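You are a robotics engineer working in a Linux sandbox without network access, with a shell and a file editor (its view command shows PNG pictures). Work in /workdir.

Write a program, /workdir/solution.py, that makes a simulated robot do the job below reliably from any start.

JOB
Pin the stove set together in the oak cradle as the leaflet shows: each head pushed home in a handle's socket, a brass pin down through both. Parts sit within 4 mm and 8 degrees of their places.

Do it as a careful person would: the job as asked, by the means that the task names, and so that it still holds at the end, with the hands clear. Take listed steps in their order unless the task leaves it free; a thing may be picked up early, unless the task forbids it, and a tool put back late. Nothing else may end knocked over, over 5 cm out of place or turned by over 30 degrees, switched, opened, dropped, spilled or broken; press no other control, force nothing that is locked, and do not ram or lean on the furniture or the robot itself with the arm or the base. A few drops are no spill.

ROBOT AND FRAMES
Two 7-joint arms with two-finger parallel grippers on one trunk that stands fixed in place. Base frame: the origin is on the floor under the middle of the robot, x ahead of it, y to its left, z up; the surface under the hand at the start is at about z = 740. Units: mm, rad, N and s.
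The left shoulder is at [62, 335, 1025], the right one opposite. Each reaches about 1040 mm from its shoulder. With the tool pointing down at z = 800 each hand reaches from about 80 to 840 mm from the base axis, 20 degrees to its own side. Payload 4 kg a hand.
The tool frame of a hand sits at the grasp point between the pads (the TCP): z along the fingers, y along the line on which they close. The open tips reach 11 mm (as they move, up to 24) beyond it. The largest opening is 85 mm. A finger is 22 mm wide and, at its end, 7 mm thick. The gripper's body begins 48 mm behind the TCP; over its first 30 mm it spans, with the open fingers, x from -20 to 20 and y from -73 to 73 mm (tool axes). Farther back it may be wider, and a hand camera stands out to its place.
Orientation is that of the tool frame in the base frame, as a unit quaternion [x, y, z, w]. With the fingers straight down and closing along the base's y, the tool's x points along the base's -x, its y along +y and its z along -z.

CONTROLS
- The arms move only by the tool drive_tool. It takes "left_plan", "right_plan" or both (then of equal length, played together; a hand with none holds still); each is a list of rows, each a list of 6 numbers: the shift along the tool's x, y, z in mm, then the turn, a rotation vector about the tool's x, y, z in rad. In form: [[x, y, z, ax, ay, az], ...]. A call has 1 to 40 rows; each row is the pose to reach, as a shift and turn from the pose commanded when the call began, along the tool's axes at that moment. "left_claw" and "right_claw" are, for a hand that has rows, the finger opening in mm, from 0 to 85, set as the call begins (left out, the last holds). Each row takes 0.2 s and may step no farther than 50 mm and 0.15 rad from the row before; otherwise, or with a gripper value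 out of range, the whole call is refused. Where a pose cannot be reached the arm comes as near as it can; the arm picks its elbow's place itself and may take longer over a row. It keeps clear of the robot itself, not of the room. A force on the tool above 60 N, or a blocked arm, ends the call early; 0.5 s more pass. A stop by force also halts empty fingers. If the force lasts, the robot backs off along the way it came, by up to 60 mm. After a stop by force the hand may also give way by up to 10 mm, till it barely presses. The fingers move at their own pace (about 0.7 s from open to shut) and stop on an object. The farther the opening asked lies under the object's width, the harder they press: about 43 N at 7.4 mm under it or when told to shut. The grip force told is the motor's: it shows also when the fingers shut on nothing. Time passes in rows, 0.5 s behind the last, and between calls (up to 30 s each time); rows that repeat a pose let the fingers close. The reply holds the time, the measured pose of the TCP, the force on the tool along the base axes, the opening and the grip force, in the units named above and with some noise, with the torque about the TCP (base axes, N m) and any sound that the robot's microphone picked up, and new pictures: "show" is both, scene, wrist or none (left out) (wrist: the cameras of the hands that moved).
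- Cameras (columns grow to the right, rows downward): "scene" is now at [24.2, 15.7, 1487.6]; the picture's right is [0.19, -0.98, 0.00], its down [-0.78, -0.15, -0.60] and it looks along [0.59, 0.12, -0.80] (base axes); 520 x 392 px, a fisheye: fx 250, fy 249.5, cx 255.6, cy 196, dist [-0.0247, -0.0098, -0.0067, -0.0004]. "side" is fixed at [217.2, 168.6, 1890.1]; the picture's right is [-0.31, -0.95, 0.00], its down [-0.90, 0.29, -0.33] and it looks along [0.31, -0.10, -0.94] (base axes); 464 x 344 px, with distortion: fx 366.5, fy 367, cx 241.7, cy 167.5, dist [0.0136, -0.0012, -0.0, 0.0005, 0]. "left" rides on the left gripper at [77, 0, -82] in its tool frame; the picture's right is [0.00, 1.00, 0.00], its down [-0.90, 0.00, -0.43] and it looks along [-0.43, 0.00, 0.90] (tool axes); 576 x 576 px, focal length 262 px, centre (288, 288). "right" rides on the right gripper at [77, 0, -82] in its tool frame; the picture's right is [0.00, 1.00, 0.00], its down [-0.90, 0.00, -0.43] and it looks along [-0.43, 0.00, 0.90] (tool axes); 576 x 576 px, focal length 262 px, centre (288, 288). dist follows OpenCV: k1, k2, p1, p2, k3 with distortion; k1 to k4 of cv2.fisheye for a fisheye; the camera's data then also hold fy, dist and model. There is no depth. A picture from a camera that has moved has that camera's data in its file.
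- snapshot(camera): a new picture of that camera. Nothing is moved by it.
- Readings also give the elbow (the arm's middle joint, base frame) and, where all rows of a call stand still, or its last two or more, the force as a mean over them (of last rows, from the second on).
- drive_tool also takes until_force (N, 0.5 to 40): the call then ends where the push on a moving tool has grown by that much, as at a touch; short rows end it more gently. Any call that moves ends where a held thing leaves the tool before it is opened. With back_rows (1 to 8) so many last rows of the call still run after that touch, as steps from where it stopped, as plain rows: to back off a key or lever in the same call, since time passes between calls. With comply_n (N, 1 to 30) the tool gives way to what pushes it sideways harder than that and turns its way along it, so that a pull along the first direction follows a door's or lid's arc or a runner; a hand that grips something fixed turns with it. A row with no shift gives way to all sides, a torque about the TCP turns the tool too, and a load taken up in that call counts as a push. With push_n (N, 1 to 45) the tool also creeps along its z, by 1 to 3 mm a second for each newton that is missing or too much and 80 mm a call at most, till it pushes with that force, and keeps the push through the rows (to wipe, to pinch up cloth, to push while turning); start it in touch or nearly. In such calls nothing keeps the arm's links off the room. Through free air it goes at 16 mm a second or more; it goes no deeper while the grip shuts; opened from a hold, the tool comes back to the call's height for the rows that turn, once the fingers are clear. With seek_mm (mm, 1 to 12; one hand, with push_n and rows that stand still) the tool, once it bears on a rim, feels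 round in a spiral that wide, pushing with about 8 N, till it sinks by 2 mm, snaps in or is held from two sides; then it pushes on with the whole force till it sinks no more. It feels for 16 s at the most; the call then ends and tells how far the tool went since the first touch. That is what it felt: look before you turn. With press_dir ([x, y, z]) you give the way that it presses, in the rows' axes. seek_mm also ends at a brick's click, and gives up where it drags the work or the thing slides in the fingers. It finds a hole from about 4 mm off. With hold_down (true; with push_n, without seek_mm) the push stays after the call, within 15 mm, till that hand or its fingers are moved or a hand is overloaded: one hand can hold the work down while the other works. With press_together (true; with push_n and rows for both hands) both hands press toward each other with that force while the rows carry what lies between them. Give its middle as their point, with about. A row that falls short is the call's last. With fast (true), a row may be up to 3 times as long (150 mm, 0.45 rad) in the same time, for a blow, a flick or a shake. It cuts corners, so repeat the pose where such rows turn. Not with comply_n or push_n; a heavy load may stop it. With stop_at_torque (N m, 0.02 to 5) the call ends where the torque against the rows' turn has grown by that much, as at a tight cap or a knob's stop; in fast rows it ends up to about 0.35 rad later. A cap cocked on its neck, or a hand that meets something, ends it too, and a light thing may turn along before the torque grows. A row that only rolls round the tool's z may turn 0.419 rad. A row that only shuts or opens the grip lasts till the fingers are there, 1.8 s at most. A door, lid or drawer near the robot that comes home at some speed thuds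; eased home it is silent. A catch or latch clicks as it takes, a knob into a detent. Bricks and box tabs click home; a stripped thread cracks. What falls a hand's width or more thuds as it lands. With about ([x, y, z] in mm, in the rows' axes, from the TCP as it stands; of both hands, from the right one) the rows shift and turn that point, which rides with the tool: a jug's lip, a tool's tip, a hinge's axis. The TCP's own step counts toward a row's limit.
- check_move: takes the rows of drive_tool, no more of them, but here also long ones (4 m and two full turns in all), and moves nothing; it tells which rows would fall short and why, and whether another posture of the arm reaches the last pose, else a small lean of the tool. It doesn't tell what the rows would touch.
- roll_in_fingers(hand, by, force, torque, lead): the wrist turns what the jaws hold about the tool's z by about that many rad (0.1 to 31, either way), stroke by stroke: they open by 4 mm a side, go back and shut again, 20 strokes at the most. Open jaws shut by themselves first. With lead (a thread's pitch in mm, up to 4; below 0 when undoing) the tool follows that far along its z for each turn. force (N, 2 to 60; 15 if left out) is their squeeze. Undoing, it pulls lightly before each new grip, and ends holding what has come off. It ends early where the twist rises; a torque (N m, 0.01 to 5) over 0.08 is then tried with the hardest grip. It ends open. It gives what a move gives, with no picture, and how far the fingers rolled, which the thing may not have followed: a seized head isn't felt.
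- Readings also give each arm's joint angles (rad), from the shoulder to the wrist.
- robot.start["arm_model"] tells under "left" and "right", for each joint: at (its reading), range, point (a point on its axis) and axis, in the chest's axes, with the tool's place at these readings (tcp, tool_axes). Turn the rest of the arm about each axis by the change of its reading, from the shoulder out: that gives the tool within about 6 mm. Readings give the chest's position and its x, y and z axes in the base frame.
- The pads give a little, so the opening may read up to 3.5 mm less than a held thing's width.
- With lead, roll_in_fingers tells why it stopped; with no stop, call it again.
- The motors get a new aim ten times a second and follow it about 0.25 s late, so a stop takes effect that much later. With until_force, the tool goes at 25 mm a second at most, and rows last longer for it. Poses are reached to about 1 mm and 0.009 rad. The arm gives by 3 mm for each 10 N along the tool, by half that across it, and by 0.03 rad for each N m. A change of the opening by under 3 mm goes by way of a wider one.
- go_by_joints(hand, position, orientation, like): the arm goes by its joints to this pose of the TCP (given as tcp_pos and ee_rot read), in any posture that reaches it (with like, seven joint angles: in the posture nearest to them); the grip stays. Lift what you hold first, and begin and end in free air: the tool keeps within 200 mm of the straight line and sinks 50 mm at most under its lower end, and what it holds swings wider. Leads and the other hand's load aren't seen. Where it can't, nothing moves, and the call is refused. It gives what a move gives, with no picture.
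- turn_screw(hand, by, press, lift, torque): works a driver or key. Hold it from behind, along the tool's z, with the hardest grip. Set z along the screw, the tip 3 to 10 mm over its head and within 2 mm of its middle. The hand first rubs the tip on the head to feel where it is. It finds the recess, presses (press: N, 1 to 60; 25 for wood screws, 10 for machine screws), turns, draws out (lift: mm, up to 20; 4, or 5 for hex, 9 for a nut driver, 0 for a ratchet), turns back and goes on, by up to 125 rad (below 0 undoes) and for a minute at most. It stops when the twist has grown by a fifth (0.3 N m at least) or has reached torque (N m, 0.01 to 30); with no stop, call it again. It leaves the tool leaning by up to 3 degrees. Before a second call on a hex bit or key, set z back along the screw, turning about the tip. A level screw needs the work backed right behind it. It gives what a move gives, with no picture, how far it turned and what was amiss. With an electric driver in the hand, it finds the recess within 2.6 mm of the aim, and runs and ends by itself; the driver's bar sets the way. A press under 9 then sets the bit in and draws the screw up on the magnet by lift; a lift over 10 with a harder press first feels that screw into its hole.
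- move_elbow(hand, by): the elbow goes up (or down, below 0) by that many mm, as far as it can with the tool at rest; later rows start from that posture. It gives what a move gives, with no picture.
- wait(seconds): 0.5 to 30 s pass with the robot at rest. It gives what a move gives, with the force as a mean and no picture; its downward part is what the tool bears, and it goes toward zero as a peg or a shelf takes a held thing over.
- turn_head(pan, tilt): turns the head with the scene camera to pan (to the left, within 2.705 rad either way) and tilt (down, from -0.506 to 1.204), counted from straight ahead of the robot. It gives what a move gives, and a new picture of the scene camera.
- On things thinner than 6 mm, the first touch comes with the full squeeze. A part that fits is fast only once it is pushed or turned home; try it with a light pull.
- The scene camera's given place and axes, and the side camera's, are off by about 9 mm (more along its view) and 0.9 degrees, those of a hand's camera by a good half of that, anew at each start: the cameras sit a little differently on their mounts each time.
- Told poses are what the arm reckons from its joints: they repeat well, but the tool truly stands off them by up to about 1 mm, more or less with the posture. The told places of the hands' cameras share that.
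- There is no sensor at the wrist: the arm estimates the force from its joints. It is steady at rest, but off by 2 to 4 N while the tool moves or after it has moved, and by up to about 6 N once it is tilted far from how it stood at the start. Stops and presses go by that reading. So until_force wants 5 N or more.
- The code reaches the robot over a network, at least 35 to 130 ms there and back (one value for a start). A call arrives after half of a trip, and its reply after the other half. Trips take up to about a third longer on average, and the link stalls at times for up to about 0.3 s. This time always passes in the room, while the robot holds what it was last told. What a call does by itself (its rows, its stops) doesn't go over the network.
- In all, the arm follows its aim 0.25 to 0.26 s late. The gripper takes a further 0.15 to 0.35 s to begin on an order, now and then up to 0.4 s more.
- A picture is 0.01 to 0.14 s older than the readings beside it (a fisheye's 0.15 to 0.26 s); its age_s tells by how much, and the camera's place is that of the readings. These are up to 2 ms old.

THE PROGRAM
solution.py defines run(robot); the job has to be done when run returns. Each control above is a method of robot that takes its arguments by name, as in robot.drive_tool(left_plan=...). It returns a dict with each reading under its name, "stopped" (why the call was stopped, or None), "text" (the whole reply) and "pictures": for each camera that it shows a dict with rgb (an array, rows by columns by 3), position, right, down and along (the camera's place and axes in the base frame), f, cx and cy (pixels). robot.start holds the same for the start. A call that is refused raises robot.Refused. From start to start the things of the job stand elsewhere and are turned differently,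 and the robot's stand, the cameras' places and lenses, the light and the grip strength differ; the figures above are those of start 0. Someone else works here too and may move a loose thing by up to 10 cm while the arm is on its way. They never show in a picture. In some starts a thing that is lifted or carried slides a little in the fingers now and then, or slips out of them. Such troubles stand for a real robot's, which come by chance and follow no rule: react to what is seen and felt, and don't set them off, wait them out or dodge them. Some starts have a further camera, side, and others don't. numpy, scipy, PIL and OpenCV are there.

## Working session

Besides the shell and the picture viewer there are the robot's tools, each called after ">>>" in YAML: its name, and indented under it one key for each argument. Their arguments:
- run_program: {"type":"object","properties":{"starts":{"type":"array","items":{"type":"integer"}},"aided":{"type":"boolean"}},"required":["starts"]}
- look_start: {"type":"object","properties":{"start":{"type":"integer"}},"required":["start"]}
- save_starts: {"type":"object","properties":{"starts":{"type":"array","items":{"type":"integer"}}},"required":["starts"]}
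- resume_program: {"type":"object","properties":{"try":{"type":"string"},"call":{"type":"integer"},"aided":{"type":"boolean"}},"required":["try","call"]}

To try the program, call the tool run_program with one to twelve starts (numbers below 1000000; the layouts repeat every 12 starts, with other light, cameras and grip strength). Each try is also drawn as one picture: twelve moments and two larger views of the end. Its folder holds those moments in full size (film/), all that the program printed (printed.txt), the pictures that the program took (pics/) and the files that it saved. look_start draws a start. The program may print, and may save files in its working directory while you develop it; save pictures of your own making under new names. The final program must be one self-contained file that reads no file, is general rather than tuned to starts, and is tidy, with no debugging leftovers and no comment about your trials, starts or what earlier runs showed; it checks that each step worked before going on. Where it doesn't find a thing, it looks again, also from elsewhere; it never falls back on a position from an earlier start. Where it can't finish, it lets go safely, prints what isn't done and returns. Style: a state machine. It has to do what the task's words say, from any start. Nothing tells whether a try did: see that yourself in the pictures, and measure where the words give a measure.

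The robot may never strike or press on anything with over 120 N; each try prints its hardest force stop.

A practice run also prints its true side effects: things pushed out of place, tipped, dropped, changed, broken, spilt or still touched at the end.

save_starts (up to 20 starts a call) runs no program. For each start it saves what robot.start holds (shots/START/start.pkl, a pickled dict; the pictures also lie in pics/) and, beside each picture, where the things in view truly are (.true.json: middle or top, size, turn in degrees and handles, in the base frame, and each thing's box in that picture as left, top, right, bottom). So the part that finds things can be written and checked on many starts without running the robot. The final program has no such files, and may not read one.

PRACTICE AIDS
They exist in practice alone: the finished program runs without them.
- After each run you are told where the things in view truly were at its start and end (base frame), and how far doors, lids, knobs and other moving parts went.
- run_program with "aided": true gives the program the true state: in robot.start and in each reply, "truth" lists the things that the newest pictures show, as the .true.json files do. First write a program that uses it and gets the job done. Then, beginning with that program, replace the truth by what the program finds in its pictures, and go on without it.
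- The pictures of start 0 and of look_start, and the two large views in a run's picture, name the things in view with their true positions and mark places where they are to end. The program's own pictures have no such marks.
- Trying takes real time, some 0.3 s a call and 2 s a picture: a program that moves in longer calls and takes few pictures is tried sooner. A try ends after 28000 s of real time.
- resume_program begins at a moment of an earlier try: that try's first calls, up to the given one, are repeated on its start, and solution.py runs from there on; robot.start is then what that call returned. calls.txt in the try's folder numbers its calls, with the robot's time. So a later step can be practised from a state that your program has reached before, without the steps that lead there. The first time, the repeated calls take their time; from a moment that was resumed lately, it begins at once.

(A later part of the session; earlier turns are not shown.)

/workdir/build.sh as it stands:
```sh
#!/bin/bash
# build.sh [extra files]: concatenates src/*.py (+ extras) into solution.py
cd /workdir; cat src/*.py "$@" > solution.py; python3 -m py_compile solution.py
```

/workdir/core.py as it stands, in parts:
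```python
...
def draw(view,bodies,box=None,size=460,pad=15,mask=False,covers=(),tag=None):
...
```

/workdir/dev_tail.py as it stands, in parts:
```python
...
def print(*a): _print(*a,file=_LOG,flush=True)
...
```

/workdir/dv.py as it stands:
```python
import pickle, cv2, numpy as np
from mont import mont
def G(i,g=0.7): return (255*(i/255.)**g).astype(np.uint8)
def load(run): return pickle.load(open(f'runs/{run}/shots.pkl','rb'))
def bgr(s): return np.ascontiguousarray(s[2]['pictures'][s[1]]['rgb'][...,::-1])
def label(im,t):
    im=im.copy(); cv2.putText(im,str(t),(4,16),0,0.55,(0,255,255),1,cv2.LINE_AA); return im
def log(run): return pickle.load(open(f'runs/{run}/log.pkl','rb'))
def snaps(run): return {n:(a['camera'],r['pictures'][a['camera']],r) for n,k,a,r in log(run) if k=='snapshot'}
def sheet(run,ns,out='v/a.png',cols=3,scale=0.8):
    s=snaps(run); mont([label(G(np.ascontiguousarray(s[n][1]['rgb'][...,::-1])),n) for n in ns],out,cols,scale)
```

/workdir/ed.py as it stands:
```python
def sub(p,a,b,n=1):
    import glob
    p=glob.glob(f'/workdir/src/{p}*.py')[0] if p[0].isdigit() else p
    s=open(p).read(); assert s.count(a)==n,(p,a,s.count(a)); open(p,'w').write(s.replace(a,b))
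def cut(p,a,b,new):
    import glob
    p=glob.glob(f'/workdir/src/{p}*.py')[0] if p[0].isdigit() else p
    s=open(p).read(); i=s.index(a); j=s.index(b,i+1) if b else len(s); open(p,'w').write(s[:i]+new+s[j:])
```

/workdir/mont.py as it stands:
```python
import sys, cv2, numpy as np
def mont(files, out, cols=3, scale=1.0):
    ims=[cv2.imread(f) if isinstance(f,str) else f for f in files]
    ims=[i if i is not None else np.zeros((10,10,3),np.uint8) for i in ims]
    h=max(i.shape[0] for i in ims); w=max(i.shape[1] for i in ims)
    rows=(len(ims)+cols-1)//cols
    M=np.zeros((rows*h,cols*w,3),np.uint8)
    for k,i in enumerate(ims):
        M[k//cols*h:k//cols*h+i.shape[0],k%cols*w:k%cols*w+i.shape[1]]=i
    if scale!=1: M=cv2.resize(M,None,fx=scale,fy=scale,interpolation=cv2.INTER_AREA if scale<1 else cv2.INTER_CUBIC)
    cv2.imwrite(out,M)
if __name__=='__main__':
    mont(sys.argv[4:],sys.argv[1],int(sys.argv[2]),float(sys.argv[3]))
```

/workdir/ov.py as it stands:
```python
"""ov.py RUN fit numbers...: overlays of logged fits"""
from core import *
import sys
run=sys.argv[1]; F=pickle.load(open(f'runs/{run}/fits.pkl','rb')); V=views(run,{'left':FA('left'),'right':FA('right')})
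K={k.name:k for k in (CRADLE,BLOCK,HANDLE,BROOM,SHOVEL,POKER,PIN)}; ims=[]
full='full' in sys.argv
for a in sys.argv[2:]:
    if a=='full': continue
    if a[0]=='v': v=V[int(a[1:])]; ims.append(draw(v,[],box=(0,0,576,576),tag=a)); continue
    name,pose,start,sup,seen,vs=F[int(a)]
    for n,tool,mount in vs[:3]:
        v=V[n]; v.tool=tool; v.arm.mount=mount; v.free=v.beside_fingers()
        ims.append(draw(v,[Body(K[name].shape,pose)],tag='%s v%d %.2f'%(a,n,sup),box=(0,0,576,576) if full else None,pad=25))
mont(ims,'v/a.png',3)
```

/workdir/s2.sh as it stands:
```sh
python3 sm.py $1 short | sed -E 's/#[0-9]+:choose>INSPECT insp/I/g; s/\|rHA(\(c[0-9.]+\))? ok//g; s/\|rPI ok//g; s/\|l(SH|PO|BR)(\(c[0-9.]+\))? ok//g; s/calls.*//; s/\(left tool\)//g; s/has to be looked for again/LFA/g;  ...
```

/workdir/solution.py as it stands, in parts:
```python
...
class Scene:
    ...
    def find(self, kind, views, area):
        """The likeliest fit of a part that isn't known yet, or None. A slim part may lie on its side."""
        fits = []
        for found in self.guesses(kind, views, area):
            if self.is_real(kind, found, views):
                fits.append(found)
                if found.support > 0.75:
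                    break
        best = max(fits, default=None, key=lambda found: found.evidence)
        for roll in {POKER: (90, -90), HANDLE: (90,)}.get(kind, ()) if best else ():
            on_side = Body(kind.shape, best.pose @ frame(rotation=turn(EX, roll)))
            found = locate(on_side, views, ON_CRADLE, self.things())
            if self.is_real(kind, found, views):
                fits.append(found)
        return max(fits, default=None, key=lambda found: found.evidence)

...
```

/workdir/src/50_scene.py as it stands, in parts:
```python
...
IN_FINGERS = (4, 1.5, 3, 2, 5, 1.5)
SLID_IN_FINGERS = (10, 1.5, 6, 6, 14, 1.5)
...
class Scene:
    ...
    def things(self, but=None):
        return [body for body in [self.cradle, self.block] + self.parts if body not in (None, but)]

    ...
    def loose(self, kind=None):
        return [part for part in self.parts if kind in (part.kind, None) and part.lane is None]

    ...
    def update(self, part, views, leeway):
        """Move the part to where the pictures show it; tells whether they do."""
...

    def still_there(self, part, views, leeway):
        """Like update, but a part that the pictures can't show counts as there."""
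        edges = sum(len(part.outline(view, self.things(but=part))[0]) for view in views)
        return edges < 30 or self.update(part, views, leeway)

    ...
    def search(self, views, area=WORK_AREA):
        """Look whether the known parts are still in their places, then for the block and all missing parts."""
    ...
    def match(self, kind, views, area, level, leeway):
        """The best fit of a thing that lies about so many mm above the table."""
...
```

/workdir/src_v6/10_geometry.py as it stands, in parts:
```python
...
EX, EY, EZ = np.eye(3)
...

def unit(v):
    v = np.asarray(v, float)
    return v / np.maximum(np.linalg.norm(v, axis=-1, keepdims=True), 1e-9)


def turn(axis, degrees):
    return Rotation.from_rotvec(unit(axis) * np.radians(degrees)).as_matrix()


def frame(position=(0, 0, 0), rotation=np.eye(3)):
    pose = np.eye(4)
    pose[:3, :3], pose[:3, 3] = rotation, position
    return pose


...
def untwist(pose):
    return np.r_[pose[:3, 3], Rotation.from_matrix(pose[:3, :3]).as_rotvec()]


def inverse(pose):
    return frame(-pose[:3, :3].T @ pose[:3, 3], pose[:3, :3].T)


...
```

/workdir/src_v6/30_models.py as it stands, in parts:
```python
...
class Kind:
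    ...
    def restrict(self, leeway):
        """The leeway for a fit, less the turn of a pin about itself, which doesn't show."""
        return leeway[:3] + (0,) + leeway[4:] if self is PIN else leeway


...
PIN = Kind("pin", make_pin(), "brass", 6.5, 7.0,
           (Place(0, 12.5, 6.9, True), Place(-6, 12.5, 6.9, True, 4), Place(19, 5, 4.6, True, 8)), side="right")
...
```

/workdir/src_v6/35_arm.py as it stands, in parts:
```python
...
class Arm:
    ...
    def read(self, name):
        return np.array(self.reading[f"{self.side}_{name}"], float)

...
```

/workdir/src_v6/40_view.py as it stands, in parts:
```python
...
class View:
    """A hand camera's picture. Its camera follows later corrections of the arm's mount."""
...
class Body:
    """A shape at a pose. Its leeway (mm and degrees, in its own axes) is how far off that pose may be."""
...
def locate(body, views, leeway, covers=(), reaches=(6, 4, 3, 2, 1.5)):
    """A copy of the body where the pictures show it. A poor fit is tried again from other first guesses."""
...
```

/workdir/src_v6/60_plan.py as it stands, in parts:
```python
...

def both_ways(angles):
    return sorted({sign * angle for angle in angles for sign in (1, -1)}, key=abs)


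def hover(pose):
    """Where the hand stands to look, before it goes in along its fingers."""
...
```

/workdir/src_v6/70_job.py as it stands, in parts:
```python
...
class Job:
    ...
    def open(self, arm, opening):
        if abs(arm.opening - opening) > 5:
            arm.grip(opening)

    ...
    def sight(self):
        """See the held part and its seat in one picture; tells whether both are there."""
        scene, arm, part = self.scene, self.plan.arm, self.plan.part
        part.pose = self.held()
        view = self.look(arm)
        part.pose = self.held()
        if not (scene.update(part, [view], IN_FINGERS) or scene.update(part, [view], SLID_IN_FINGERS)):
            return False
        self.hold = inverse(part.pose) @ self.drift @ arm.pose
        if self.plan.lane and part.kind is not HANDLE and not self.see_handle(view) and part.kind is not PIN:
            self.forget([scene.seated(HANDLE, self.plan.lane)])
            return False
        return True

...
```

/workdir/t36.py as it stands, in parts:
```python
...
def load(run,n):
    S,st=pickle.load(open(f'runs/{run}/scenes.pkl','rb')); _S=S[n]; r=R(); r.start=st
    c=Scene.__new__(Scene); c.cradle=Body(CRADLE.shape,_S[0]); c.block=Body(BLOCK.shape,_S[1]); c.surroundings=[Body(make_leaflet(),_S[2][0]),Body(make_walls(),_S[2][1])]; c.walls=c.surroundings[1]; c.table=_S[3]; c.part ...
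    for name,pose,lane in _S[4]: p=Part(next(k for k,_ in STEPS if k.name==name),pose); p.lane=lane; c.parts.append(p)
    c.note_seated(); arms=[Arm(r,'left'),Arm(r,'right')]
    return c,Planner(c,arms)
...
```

>>> run_program:
  starts: [56,60,61,62,63,64,65,67,69,70,71]

```text
start 56: the program ran to its end; ended at 577 s after 277 calls; force stops 0; side effects: none; picture: runs/028_start56/film.png
truly, at the start (base frame, mm): socket handle middle [698.0, -107.0, 751.0], turned 1.0 degrees; poker head middle [410.0, 448.0, 749.0], turned -114.0 degrees; brass pin middle [512.0, -176.0, 770.0], turned -90.0 degrees; socket handle middle [772.0, -182.0, 751.0], turned 4.0 degrees; shovel head middle [631.0, 465.0, 752.0], turned -92.0 degrees; brass pin middle [512.0, -219.0, 771.0], turned -90.0 degrees; socket handle middle [743.0, -278.0, 751.0], turned 10.0 degrees; stove broom head middle [859.0, 493.0, 752.0], turned 153.0 degrees; brass pin middle [513.0, -264.0, 771.0], turned -90.0 degrees
truly, at the end (base frame, mm): socket handle middle [742.0, 43.0, 786.0], turned -90.0 degrees; poker head middle [567.0, 214.0, 785.0], turned -89.0 degrees; socket handle middle [556.0, 44.0, 786.0], turned -90.0 degrees; shovel head middle [638.0, 211.0, 785.0], turned -90.0 degrees; socket handle middle [638.0, 44.0, 786.0], turned -90.0 degrees; stove broom head middle [743.0, 213.0, 785.0], turned -90.0 degrees
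['The stove set is pinned together.\n'] calls 277

start 60: the program ran to its end; ended at 503 s after 246 calls; force stops 0; side effects: none; picture: runs/028_start60/film.png
truly, at the start (base frame, mm): socket handle middle [696.0, -196.0, 751.0], turned 2.0 degrees; poker head middle [433.0, 380.0, 749.0], turned -72.0 degrees; brass pin middle [512.0, -226.0, 770.0], turned -90.0 degrees; socket handle middle [677.0, -272.0, 751.0], turned -6.0 degrees; shovel head middle [629.0, 377.0, 752.0], turned -86.0 degrees; brass pin middle [512.0, -269.0, 771.0], turned -90.0 degrees; socket handle middle [604.0, -382.0, 751.0], turned -5.0 degrees; stove broom head middle [802.0, 537.0, 752.0], turned -87.0 degrees; brass pin middle [513.0, -314.0, 771.0], turned -90.0 degrees
truly, at the end (base frame, mm): socket handle middle [638.0, -7.0, 786.0], turned -90.0 degrees; poker head middle [568.0, 164.0, 785.0], turned -90.0 degrees; socket handle middle [555.0, -7.0, 786.0], turned -90.0 degrees; shovel head middle [638.0, 161.0, 785.0], turned -90.0 degrees; socket handle middle [742.0, -6.0, 786.0], turned -90.0 degrees; stove broom head middle [744.0, 163.0, 785.0], turned -91.0 degrees
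['The stove set is pinned together.\n'] calls 246

start 61: the program ran to its end; ended at 776 s after 329 calls; force stops 0; side effects: none; picture: runs/028_start61/film.png
truly, at the start (base frame, mm): socket handle middle [674.0, -198.0, 751.0], turned -3.0 degrees; poker head middle [522.0, 345.0, 749.0], turned -86.0 degrees; brass pin middle [512.0, -226.0, 770.0], turned -90.0 degrees; socket handle middle [663.0, -262.0, 751.0], turned 0.0 degrees; shovel head middle [627.0, 386.0, 752.0], turned -93.0 degrees; brass pin middle [512.0, -269.0, 771.0], turned -90.0 degrees; socket handle middle [777.0, -344.0, 751.0], turned -10.0 degrees; stove broom head middle [881.0, 406.0, 752.0], turned 137.0 degrees; brass pin middle [513.0, -314.0, 771.0], turned -90.0 degrees
truly, at the end (base frame, mm): socket handle middle [742.0, -7.0, 786.0], turned -90.0 degrees; poker head middle [567.0, 164.0, 785.0], turned -89.0 degrees; socket handle middle [638.0, -6.0, 786.0], turned -90.0 degrees; shovel head middle [637.0, 162.0, 785.0], turned -90.0 degrees; brass pin middle [637.0, 88.0, 788.0], turned -120.0 degrees; socket handle middle [555.0, -7.0, 786.0], turned -90.0 degrees; stove broom head middle [743.0, 163.0, 785.0], turned -91.0 degrees
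['The stove set is pinned together.\n'] calls 329

start 62: the program ran to its end; ended at 941 s after 418 calls; force stops 0; side effects: none; picture: runs/028_start62/film.png
truly, at the start (base frame, mm): socket handle middle [656.0, -124.0, 751.0], turned 5.0 degrees; poker head middle [471.0, 400.0, 749.0], turned -106.0 degrees; brass pin middle [512.0, -176.0, 770.0], turned -90.0 degrees; socket handle middle [742.0, -235.0, 751.0], turned 1.0 degrees; shovel head middle [644.0, 421.0, 752.0], turned -69.0 degrees; brass pin middle [512.0, -219.0, 771.0], turned -90.0 degrees; socket handle middle [648.0, -346.0, 751.0], turned -1.0 degrees; stove broom head middle [803.0, 520.0, 752.0], turned -87.0 degrees; brass pin middle [513.0, -264.0, 771.0], turned -90.0 degrees
truly, at the end (base frame, mm): socket handle middle [742.0, 44.0, 786.0], turned -90.0 degrees; poker head middle [568.0, 214.0, 785.0], turned -90.0 degrees; brass pin middle [638.0, 138.0, 788.0], turned -82.0 degrees; socket handle middle [555.0, 44.0, 786.0], turned -90.0 degrees; shovel head middle [638.0, 211.0, 785.0], turned -90.0 degrees; brass pin middle [556.0, 138.0, 788.0], turned -117.0 degrees; socket handle middle [638.0, 44.0, 786.0], turned -90.0 degrees; stove broom head middle [743.0, 214.0, 785.0], turned -90.0 degrees; brass pin middle [743.0, 138.0, 788.0], turned -60.0 degrees
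['The stove set is pinned together.\n'] calls 418

start 63: the program ran to its end; ended at 566 s after 281 calls; force stops 0; side effects: none; picture: runs/028_start63/film.png
truly, at the start (base frame, mm): socket handle middle [698.0, -159.0, 751.0], turned 2.0 degrees; poker head middle [673.0, 318.0, 749.0], turned -120.0 degrees; brass pin middle [562.0, -226.0, 770.0], turned -90.0 degrees; socket handle middle [752.0, -240.0, 751.0], turned 5.0 degrees; shovel head middle [446.0, 220.0, 752.0], turned 55.0 degrees; brass pin middle [562.0, -270.0, 771.0], turned -90.0 degrees; socket handle middle [717.0, -364.0, 751.0], turned 5.0 degrees; stove broom head middle [856.0, 516.0, 752.0], turned -10.0 degrees; brass pin middle [563.0, -314.0, 771.0], turned -90.0 degrees
truly, at the end (base frame, mm): socket handle middle [792.0, -6.0, 786.0], turned -90.0 degrees; poker head middle [618.0, 164.0, 785.0], turned -90.0 degrees; brass pin middle [606.0, 88.0, 788.0], turned -59.0 degrees; socket handle middle [605.0, -7.0, 786.0], turned -90.0 degrees; shovel head middle [689.0, 161.0, 785.0], turned -90.0 degrees; brass pin middle [689.0, 88.0, 788.0], turned -61.0 degrees; socket handle middle [688.0, -7.0, 786.0], turned -90.0 degrees; stove broom head middle [794.0, 164.0, 785.0], turned -92.0 degrees; brass pin middle [791.0, 89.0, 788.0], turned -48.0 degrees
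['The stove set is pinned together.\n'] calls 281

start 64: the program ran to its end; ended at 580 s after 273 calls; force stops 0; side effects: none; picture: runs/028_start64/film.png
truly, at the start (base frame, mm): socket handle middle [604.0, -116.0, 751.0], turned -8.0 degrees; poker head middle [481.0, 338.0, 749.0], turned -81.0 degrees; brass pin middle [512.0, -176.0, 770.0], turned -90.0 degrees; socket handle middle [674.0, -219.0, 751.0], turned 2.0 degrees; shovel head middle [368.0, 222.0, 752.0], turned 87.0 degrees; brass pin middle [512.0, -219.0, 771.0], turned -90.0 degrees; socket handle middle [586.0, -336.0, 751.0], turned 4.0 degrees; stove broom head middle [754.0, 537.0, 752.0], turned -12.0 degrees; brass pin middle [513.0, -264.0, 771.0], turned -90.0 degrees; stove set leaflet middle [915.0, 151.0, 873.0], turned -90.0 degrees
truly, at the end (base frame, mm): socket handle middle [742.0, 44.0, 786.0], turned -90.0 degrees; poker head middle [567.0, 214.0, 785.0], turned -89.0 degrees; socket handle middle [555.0, 44.0, 786.0], turned -90.0 degrees; shovel head middle [638.0, 211.0, 785.0], turned -90.0 degrees; socket handle middle [638.0, 44.0, 786.0], turned -90.0 degrees; stove broom head middle [743.0, 214.0, 785.0], turned -90.0 degrees; brass pin middle [743.0, 138.0, 788.0], turned -60.0 degrees
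['The stove set is pinned together.\n'] calls 273

start 65: the program ran to its end; ended at 667 s after 291 calls; force stops 0; side effects: none; picture: runs/028_start65/film.png
truly, at the start (base frame, mm): socket handle middle [700.0, -186.0, 751.0], turned 6.0 degrees; poker head middle [506.0, 417.0, 749.0], turned -81.0 degrees; brass pin middle [512.0, -226.0, 770.0], turned -90.0 degrees; socket handle middle [678.0, -266.0, 751.0], turned 4.0 degrees; shovel head middle [389.0, 444.0, 752.0], turned -94.0 degrees; brass pin middle [512.0, -269.0, 771.0], turned -90.0 degrees; socket handle middle [784.0, -361.0, 751.0], turned -17.0 degrees; stove broom head middle [752.0, 362.0, 752.0], turned 93.0 degrees; brass pin middle [513.0, -314.0, 771.0], turned -90.0 degrees
truly, at the end (base frame, mm): socket handle middle [742.0, -6.0, 786.0], turned -90.0 degrees; poker head middle [568.0, 164.0, 785.0], turned -90.0 degrees; socket handle middle [638.0, -7.0, 786.0], turned -90.0 degrees; shovel head middle [639.0, 161.0, 785.0], turned -90.0 degrees; socket handle middle [555.0, -6.0, 786.0], turned -90.0 degrees; stove broom head middle [743.0, 164.0, 785.0], turned -90.0 degrees
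['The stove set is pinned together.\n'] calls 291

start 67: the program ran to its end; ended at 672 s after 292 calls; force stops 0; side effects: none; picture: runs/028_start67/film.png
truly, at the start (base frame, mm): socket handle middle [693.0, -259.0, 751.0], turned 6.0 degrees; poker head middle [678.0, 232.0, 749.0], turned -59.0 degrees; brass pin middle [562.0, -326.0, 770.0], turned -90.0 degrees; socket handle middle [704.0, -347.0, 751.0], turned -10.0 degrees; shovel head middle [440.0, 123.0, 752.0], turned 8.0 degrees; brass pin middle [562.0, -369.0, 771.0], turned -90.0 degrees; socket handle middle [752.0, -476.0, 751.0], turned -16.0 degrees; stove broom head middle [931.0, 372.0, 752.0], turned 37.0 degrees; brass pin middle [563.0, -414.0, 771.0], turned -90.0 degrees
truly, at the end (base frame, mm): socket handle middle [792.0, -106.0, 786.0], turned -90.0 degrees; poker head middle [618.0, 64.0, 785.0], turned -90.0 degrees; socket handle middle [688.0, -106.0, 786.0], turned -90.0 degrees; shovel head middle [688.0, 61.0, 785.0], turned -90.0 degrees; socket handle middle [605.0, -106.0, 786.0], turned -90.0 degrees; stove broom head middle [793.0, 65.0, 785.0], turned -91.0 degrees
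['The stove set is pinned together.\n'] calls 292

start 69: the program ran to its end; ended at 567 s after 263 calls; force stops 0; side effects: none; picture: runs/028_start69/film.png
truly, at the start (base frame, mm): socket handle middle [672.0, -175.0, 751.0], turned -1.0 degrees; poker head middle [494.0, 437.0, 749.0], turned -77.0 degrees; brass pin middle [512.0, -226.0, 770.0], turned -90.0 degrees; socket handle middle [724.0, -258.0, 751.0], turned -10.0 degrees; shovel head middle [673.0, 272.0, 752.0], turned -7.0 degrees; brass pin middle [512.0, -269.0, 771.0], turned -90.0 degrees; socket handle middle [694.0, -364.0, 751.0], turned 9.0 degrees; stove broom head middle [883.0, 424.0, 752.0], turned -67.0 degrees; brass pin middle [513.0, -314.0, 771.0], turned -90.0 degrees
truly, at the end (base frame, mm): socket handle middle [742.0, -6.0, 786.0], turned -90.0 degrees; poker head middle [568.0, 164.0, 785.0], turned -90.0 degrees; socket handle middle [638.0, -6.0, 786.0], turned -90.0 degrees; shovel head middle [638.0, 161.0, 785.0], turned -90.0 degrees; socket handle middle [555.0, -6.0, 786.0], turned -90.0 degrees; stove broom head middle [745.0, 164.0, 785.0], turned -91.0 degrees
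['The stove set is pinned together.\n'] calls 263

start 70: the program ran to its end; ended at 661 s after 310 calls; force stops 0; side effects: none; picture: runs/028_start70/film.png
truly, at the start (base frame, mm): socket handle middle [624.0, -162.0, 751.0], turned 4.0 degrees; poker head middle [536.0, 326.0, 749.0], turned -68.0 degrees; brass pin middle [562.0, -226.0, 770.0], turned -90.0 degrees; socket handle middle [732.0, -282.0, 751.0], turned -1.0 degrees; shovel head middle [709.0, 450.0, 752.0], turned -99.0 degrees; brass pin middle [562.0, -270.0, 771.0], turned -90.0 degrees; socket handle middle [714.0, -390.0, 751.0], turned -3.0 degrees; stove broom head middle [920.0, 502.0, 752.0], turned 35.0 degrees; brass pin middle [563.0, -314.0, 771.0], turned -90.0 degrees
truly, at the end (base frame, mm): socket handle middle [792.0, -6.0, 786.0], turned -90.0 degrees; poker head middle [617.0, 164.0, 785.0], turned -90.0 degrees; socket handle middle [605.0, -6.0, 786.0], turned -90.0 degrees; shovel head middle [689.0, 161.0, 785.0], turned -90.0 degrees; brass pin middle [689.0, 88.0, 788.0], turned -61.0 degrees; socket handle middle [688.0, -6.0, 786.0], turned -90.0 degrees; stove broom head middle [792.0, 164.0, 785.0], turned -90.0 degrees; brass pin middle [793.0, 89.0, 788.0], turned -46.0 degrees
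['The stove set is pinned together.\n'] calls 310

start 71: the program ran to its end; ended at 753 s after 335 calls; force stops 0; side effects: none; picture: runs/028_start71/film.png
truly, at the start (base frame, mm): socket handle middle [661.0, -205.0, 751.0], turned -2.0 degrees; poker head middle [516.0, 356.0, 749.0], turned -91.0 degrees; brass pin middle [512.0, -276.0, 770.0], turned -90.0 degrees; socket handle middle [748.0, -307.0, 751.0], turned -3.0 degrees; shovel head middle [657.0, 378.0, 752.0], turned -90.0 degrees; brass pin middle [512.0, -319.0, 771.0], turned -90.0 degrees; socket handle middle [761.0, -428.0, 751.0], turned 13.0 degrees; stove broom head middle [793.0, 387.0, 752.0], turned 105.0 degrees; brass pin middle [513.0, -364.0, 771.0], turned -90.0 degrees
truly, at the end (base frame, mm): socket handle middle [742.0, -56.0, 786.0], turned -90.0 degrees; poker head middle [569.0, 114.0, 785.0], turned -90.0 degrees; socket handle middle [638.0, -57.0, 786.0], turned -90.0 degrees; shovel head middle [639.0, 111.0, 785.0], turned -90.0 degrees; socket handle middle [555.0, -56.0, 786.0], turned -90.0 degrees; stove broom head middle [744.0, 114.0, 785.0], turned -91.0 degrees
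['The stove set is pinned together.\n'] calls 335
```

```bash
cd /workdir; ./s2.sh 028
```

```text
start56 S0.76 |lBR*stage |lBR*stage I I OK 
start60 S0.90 I I OK 
start61 S0.88 |rHA STOP35 search |lBR*stage STOP127 search |lBR*stage |lBR #170:line_up>PUT_ASIDE #171:put_aside>CARRY I I OK 
start62 S0.88 I |rPI STOP210 search |rPI*stage |rPI STOP262 search |rPI*stage |rPI(c5.5) #325:check>SEARCH search |lPI*stage |rPI(c5.5) ok |rPI(c5.5) ok I OK 
start63 S0.87 |lBR |lBR #131:grip>INSERT [0.6,0.3,3.5] |lPO*stage I I OK 
start64 S0.93 |lBR search I I OK 
start65 S0.94 |rHA STOP35 search |lBR #119:descend>SEARCH search I I OK 
start67 S0.94 |lBR*stage |lBR #114:approach>SEARCH search |lPO*stage I I OK 
start69 S0.83 |lSH*stage I I OK 
start70 S0.84 |lBR*stage #101:descend>SEARCH search |lBR*stage |lBR STOP145 search I I OK 
start71 S0.85 |rHA STOP35 search |rHA STOP101 search |lBR #164:grip>INSERT ok I |rPI STOP231 search |rPI #274:insert>LINE_UP ok I OK 
```

```bash
cd /workdir && grep -B9 -A1 "check>SEARCH" runs/028_start62/dev.txt | cut -c1-150; grep -v "fit#" runs/028_start62/dev.txt | grep -A2 "check>SEARCH" | tail -1 | cut -c1-150;  grep -B4 -A0 ">SEARCH" runs/028_start64/dev.txt | cut -c1-150 | head; grep -v "fit#" runs/028_start64/dev.txt | grep -A2 ">SEARCH" | tail -1 | cut -c1-150; grep -h "insert>RELEASE" runs/02[4578]_*/dev.txt | wc -l
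```

```text
     fit#137 han v315 0.82/152 [-0.8,-1.0,0.2,0.5,-0.0,-0.0]
     fit#138 pin v317 0.66/79 [-0.5,-0.4,1.0,0.0,-7.1,-1.0]
     fit#139 han v317 0.87/152 [-0.8,-0.7,0.2,0.5,-0.0,0.0]
     fit#140 pin v319 0.62/77 [2.9,0.3,0.6,-0.0,-0.1,-0.9]
     fit#141 han v319 0.84/147 [-0.8,-0.4,0.3,0.6,0.2,-0.1]
#313-320 line_up>INSERT hold [9.2,-0.1,4.3,0.3,-14.2,-1.5] drift [-0.3,-0.4,-1.0,0.1,-0.0,-0.2] cpu2
#321-321 insert>RELEASE [8.3,1.0,-0.1,0.1,0.2,-0.1] F[2.0, 1.0, 3.0] cpu0
     fit#142 han v325 0.85/144 [-0.8,-0.3,0.2,0.1,0.1,0.1]
     fit#143 pin v325 0.71/58 [-0.8,1.7,1.3,0.0,-0.2,-0.2]
#325-325 check>SEARCH  cpu0
     fit#144 bro v331 0.79/273 [0.4,0.2,-0.5,0.1,-0.5,-0.5] x4
#344-343 choose>APPROACH l pin->[460.0, -80.0, 746.5][-90.0, 7.0, 0.0] c0.0 w5 p0 r0 sw5 o10 at [699.8, 144.7, 759.4][-106.3, 6.1, -1.7] cpu14
     fit#35 bro v98 0.87/232 [-4.9,-0.5,-0.2,-0.2,-1.1,-0.0]
     fit#36 bro v102 0.81/136 [-0.3,-0.1,0.2,0.1,0.1,-0.0]
#103-103 grip>CARRY w26.4 cpu0
the broom head isn't in the fingers
#104-108 carry>SEARCH  cpu0
#119-118 choose>APPROACH l broom head->broom c0.0 w26 p0 r0 sw0 o44 at [739.8, 218.9, 802.4][-93.6, -16.8, 0.0] cpu1
357
```

```bash
cd /workdir && grep -B18 "#313-320" runs/028_start62/dev.txt | cut -c1-130 | head -16; python3 ov.py 028_start62 133 134 136 138 140 143
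```

```text
     fit#129 pin v290 0.83/101 [-0.2,0.3,0.0,0.0,-0.0,-0.3]
#291-291 grip>CARRY w5.3 cpu0
#292-293 carry>SET_DOWN  cpu0
     fit#130 pin v294 0.89/35 [-0.5,-0.2,-0.0,0.0,-1.5,0.9]
#294-296 set_down>RELEASE [-0.4,0.1,2.6,0.2,0.2,0.2] F[2.0, -1.0, 1.0] cpu0
     fit#131 pin v300 0.78/112 [-0.2,2.7,-0.0,-0.0,0.0,-2.7]
#301-300 choose>APPROACH r pin->shovel c5.5 w12 p55 r0 sw0 o30 at [455.8, -80.2, 746.6][-87.3, 7.1, 0.3] cpu3
     fit#132 pin v304 0.90/90 [1.0,0.4,-0.0,0.0,-0.1,-0.0]
     fit#133 pin v308 0.96/90 [-2.3,0.7,-0.0,-0.0,-0.1,0.1]
#309-309 grip>CARRY w12.9 cpu0
     fit#134 pin v313 0.66/70 [2.9,0.4,1.4,0.0,-6.9,0.7]
     fit#135 han v313 0.82/174 [-0.7,-0.8,0.2,0.3,0.0,-0.0]
     fit#136 pin v315 0.64/72 [4.1,-0.4,0.1,-0.0,-0.1,-0.3]
     fit#137 han v315 0.82/152 [-0.8,-1.0,0.2,0.5,-0.0,-0.0]
     fit#138 pin v317 0.66/79 [-0.5,-0.4,1.0,0.0,-7.1,-1.0]
     fit#139 han v317 0.87/152 [-0.8,-0.7,0.2,0.5,-0.0,0.0]
```

View /workdir/v/a.png

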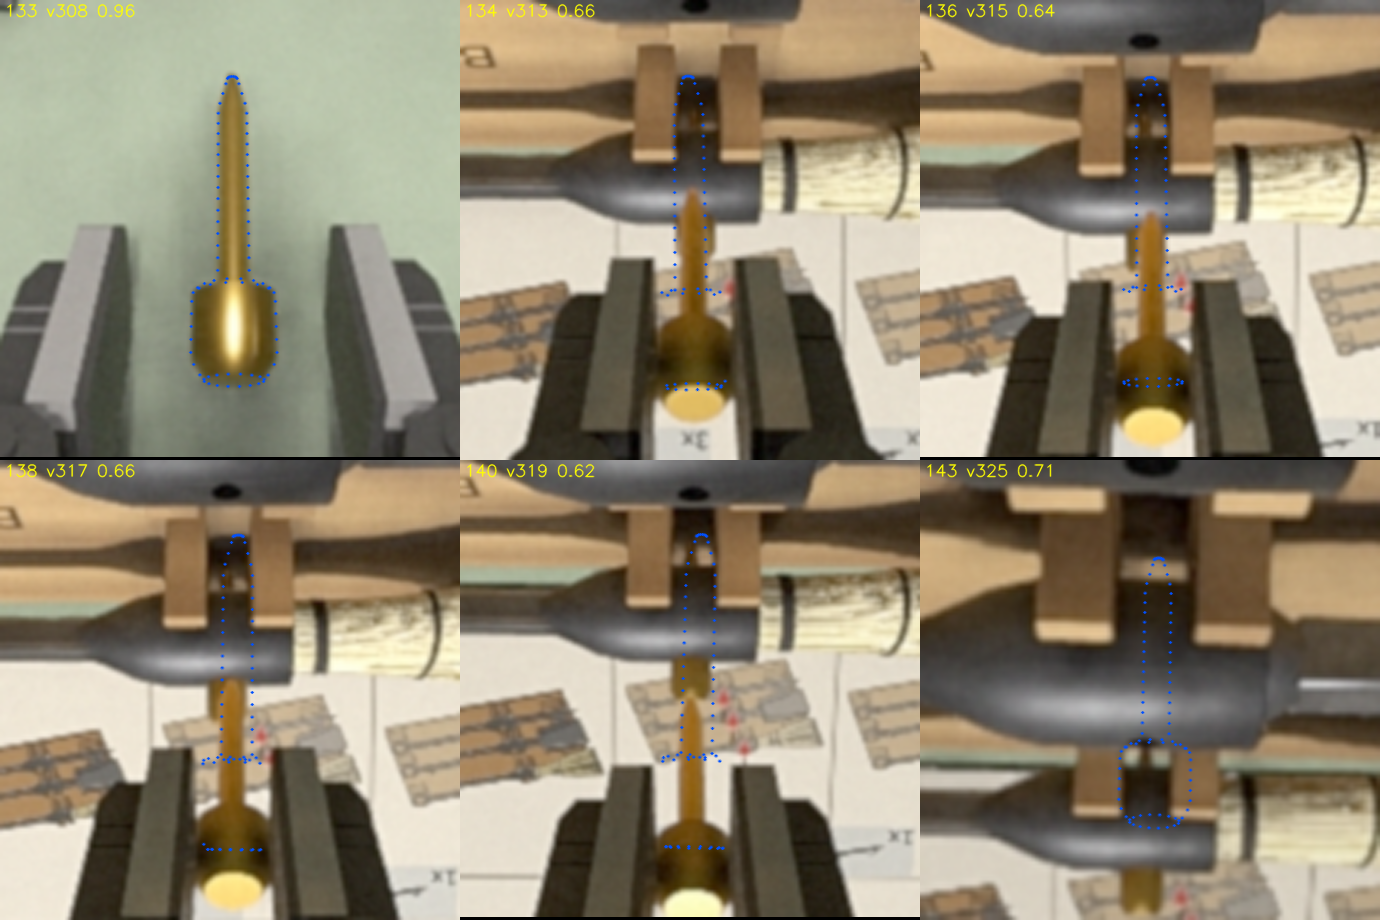

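```bash
cd /workdir && cat > t39.py <<'E'
import glob,re,numpy as np,pickle
out=[]
for d in sorted(glob.glob('runs/02[4578]_*')+glob.glob('runs/0[12][90]_*')+glob.glob('runs/02[12]_*')):
    L=open(d+'/dev.txt').read().split('\n'); held=False
    for i,l in enumerate(L):
        if 'grip>CARRY' in l: held=True
        if re.search(r'>(RELEASE|SEARCH)',l): held=False
        m=re.match(r' +fit#(\d+) (\w+) v(\d+) ([\d.]+)/(\d+)',l)
        if m and held and m[2]=='pin': out.append((d[5:],int(m[1]),int(m[3]),float(m[4]),int(m[5])))
s=np.array([o[3] for o in out]); print(len(s),np.histogram(s,[0,.55,.6,.65,.7,.75,.8,.85,.9,1.01])[0])
print([(o[0][:3]+o[0][9:],)+o[1:] for o in out if o[3]<0.76])
pickle.dump(out,open('heldpins.pkl','wb'))
E
python3 t39.py | tr -d "' "
```

```text
Traceback (most recent call last):
  File "/workdir/t39.py", line 4, in <module>
    L=open(d+'/dev.txt').read().split('\n'); held=False
      ~~~~^^^^^^^^^^^^^^
FileNotFoundError: [Errno 2] No such file or directory: 'runs/010_start0/dev.txt'
```

```bash
cd /workdir && sed -i "s#glob.glob('runs/0\[12\]\[90\]_\*')#glob.glob('runs/019_*')+glob.glob('runs/020_*')#" t39.py && python3 t39.py | tr -d "' "
```

```text
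569[0032011662485]
[(02524,106,273,0.6,58),(02862,134,313,0.66,70),(02862,136,315,0.64,72),(02862,138,317,0.66,79),(02862,140,319,0.62,77)]
```

```bash
cd /workdir && cat > e13.py <<'E'
from ed import *
bw='''def both_ways(angles):
    return sorted({sign * angle for angle in angles for sign in (1, -1)}, key=abs)


'''
sub('60',bw,'')
sub('10','def unit(v):',bw.replace('angles','values').replace('angle','value')+'def unit(v):')
sub('50','''    def still_there(self''','''    def update_held(self, part, view):
        """Like update, for a part that may have slid in the fingers. A pin may also have swung round in them."""
        if part.kind is not PIN:
            return self.update(part, [view], IN_FINGERS) or self.update(part, [view], SLID_IN_FINGERS)
        guesses = [(0, IN_FINGERS)] + [(swing, SLID_IN_FINGERS) for swing in both_ways((0, 18, 36, 54))]
        for swing, leeway in guesses:
            guess = Body(PIN.shape, part.pose @ frame(rotation=turn(EY, swing)))
            seen = locate(guess, [view], PIN.restrict(leeway), self.things(but=part))
            if seen.shown and seen.support > 0.75:
                part.pose = seen.pose
                return True
        return False

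    def still_there(self''')
sub('70','''        if not (scene.update(part, [view], IN_FINGERS) or scene.update(part, [view], SLID_IN_FINGERS)):
''','''        if not scene.update_held(part, view):
''')
E
python3 e13.py && ./build.sh && cat > t40.py <<'E'
import sys
from t36 import *
from dv import log
import core
from mont import mont
ims=[]
for run,ks in (('028_start62',(134,136,138,140)),('025_start24',(106,))):
    S,st=pickle.load(open(f'runs/{run}/scenes.pkl','rb')); F=pickle.load(open(f'runs/{run}/fits.pkl','rb'))
    L={};w={'left_grip_width':85,'right_grip_width':85}
    for n,k,a,r in log(run):
        w={k2:r.get(k2,w[k2]) for k2 in w}
        if k=='snapshot': L[n]=(a,{**r,**w})
    for k in ks:
        name,pose,start,sup,seen,vs=F[k]; n,tool,mount=vs[0]
        m=max(q for q in S if q<=n); c,P=load(run,m); a,r=L[n]; side=a['camera']; arm=[x for x in P.arms if x.side==side][0]
        arm.mount,arm.table_colour=S[m][5][side]
        v=View(r['pictures'][side],arm,r[side+'_grip_width']); v.tool=tool
        part=c.loose(PIN)[0]; part.pose=start; ok=c.update_held(part,v)
        x=untwist(inverse(start)@part.pose); b=locate(part,[v],(0,)*6)
        print(run,k,ok,x[:3].round(1),np.degrees(x[3:]).round(1),round(b.support,2),b.seen)
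        ims.append(core.draw(v,[part],pad=25,size=300))
mont(ims,'v/a.png',5)
E
python3 t40.py | grep -v sits
```

```text
028_start62 134 True [-0.1  0.  -4.6] [ 0.  27.   0.1] 0.92 64
028_start62 136 True [-3.3 -0.2 -5.5] [-0.  14.4 -0.1] 0.74 70
028_start62 138 True [-8.1  0.2 -0.1] [-0.1 31.2 -0.5] 0.92 63
028_start62 140 True [-8.   0.6 -0.6] [ 0.2 39.3  0.5] 0.81 63
025_start24 106 False [0. 0. 0.] [0. 0. 0.] 0.38 82
```

View /workdir/v/a.png

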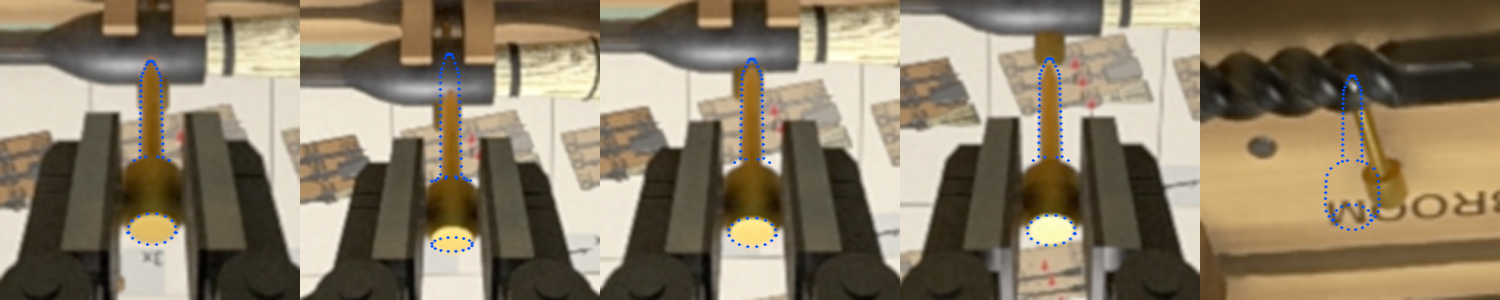

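```bash
cd /workdir && cat > e14.py <<'E'
from ed import *
cut('50','        guesses = [(0, IN_FINGERS)]','    def still_there(self','''        fits = []
        for swing, leeway in [(0, IN_FINGERS)] + [(swing, SLID_IN_FINGERS) for swing in both_ways((0, 18, 36, 54))]:
            guess = Body(PIN.shape, part.pose @ frame(rotation=turn(EY, swing)))
            fits.append(locate(guess, [view], PIN.restrict(leeway), self.things(but=part)))
            if fits[-1].shown and fits[-1].support > 0.82:
                break
        best = max(fits, key=lambda seen: seen.shown * seen.support)
        shown = best.shown and best.support > 0.74
        if shown:
            part.pose = best.pose
        return shown

''')
E
python3 e14.py && ./build.sh && grep -n -A18 "def update_held" solution.py | tail -8; python3 t40.py | grep -v sits; awk 'length>120' solution.py
```

```text
1081-        shown = best.shown and best.support > 0.74
1082-        if shown:
1083-            part.pose = best.pose
1084-        return shown
1085-
1086-    def still_there(self, part, views, leeway):
1087-        """Like update, but a part that the pictures can't show counts as there."""
1088-        edges = sum(len(part.outline(view, self.things(but=part))[0]) for view in views)
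028_start62 134 True [-0.1  0.  -4.6] [ 0.  27.   0.1] 0.92 64
028_start62 136 True [ 0.3 -0.3  0.4] [-0.1 41.4 -0.3] 0.81 64
028_start62 138 True [-8.1  0.2 -0.1] [-0.1 31.2 -0.5] 0.92 63
028_start62 140 True [-7.3  0.7  8. ] [ 0.2 46.6  0.4] 0.86 56
025_start24 106 False [0. 0. 0.] [0. 0. 0.] 0.38 82
```

```bash
cd /workdir && ./build.sh dev_tail.py && rm -rf src_v6 && cp -r src src_v6
```

```text
(no output)
```

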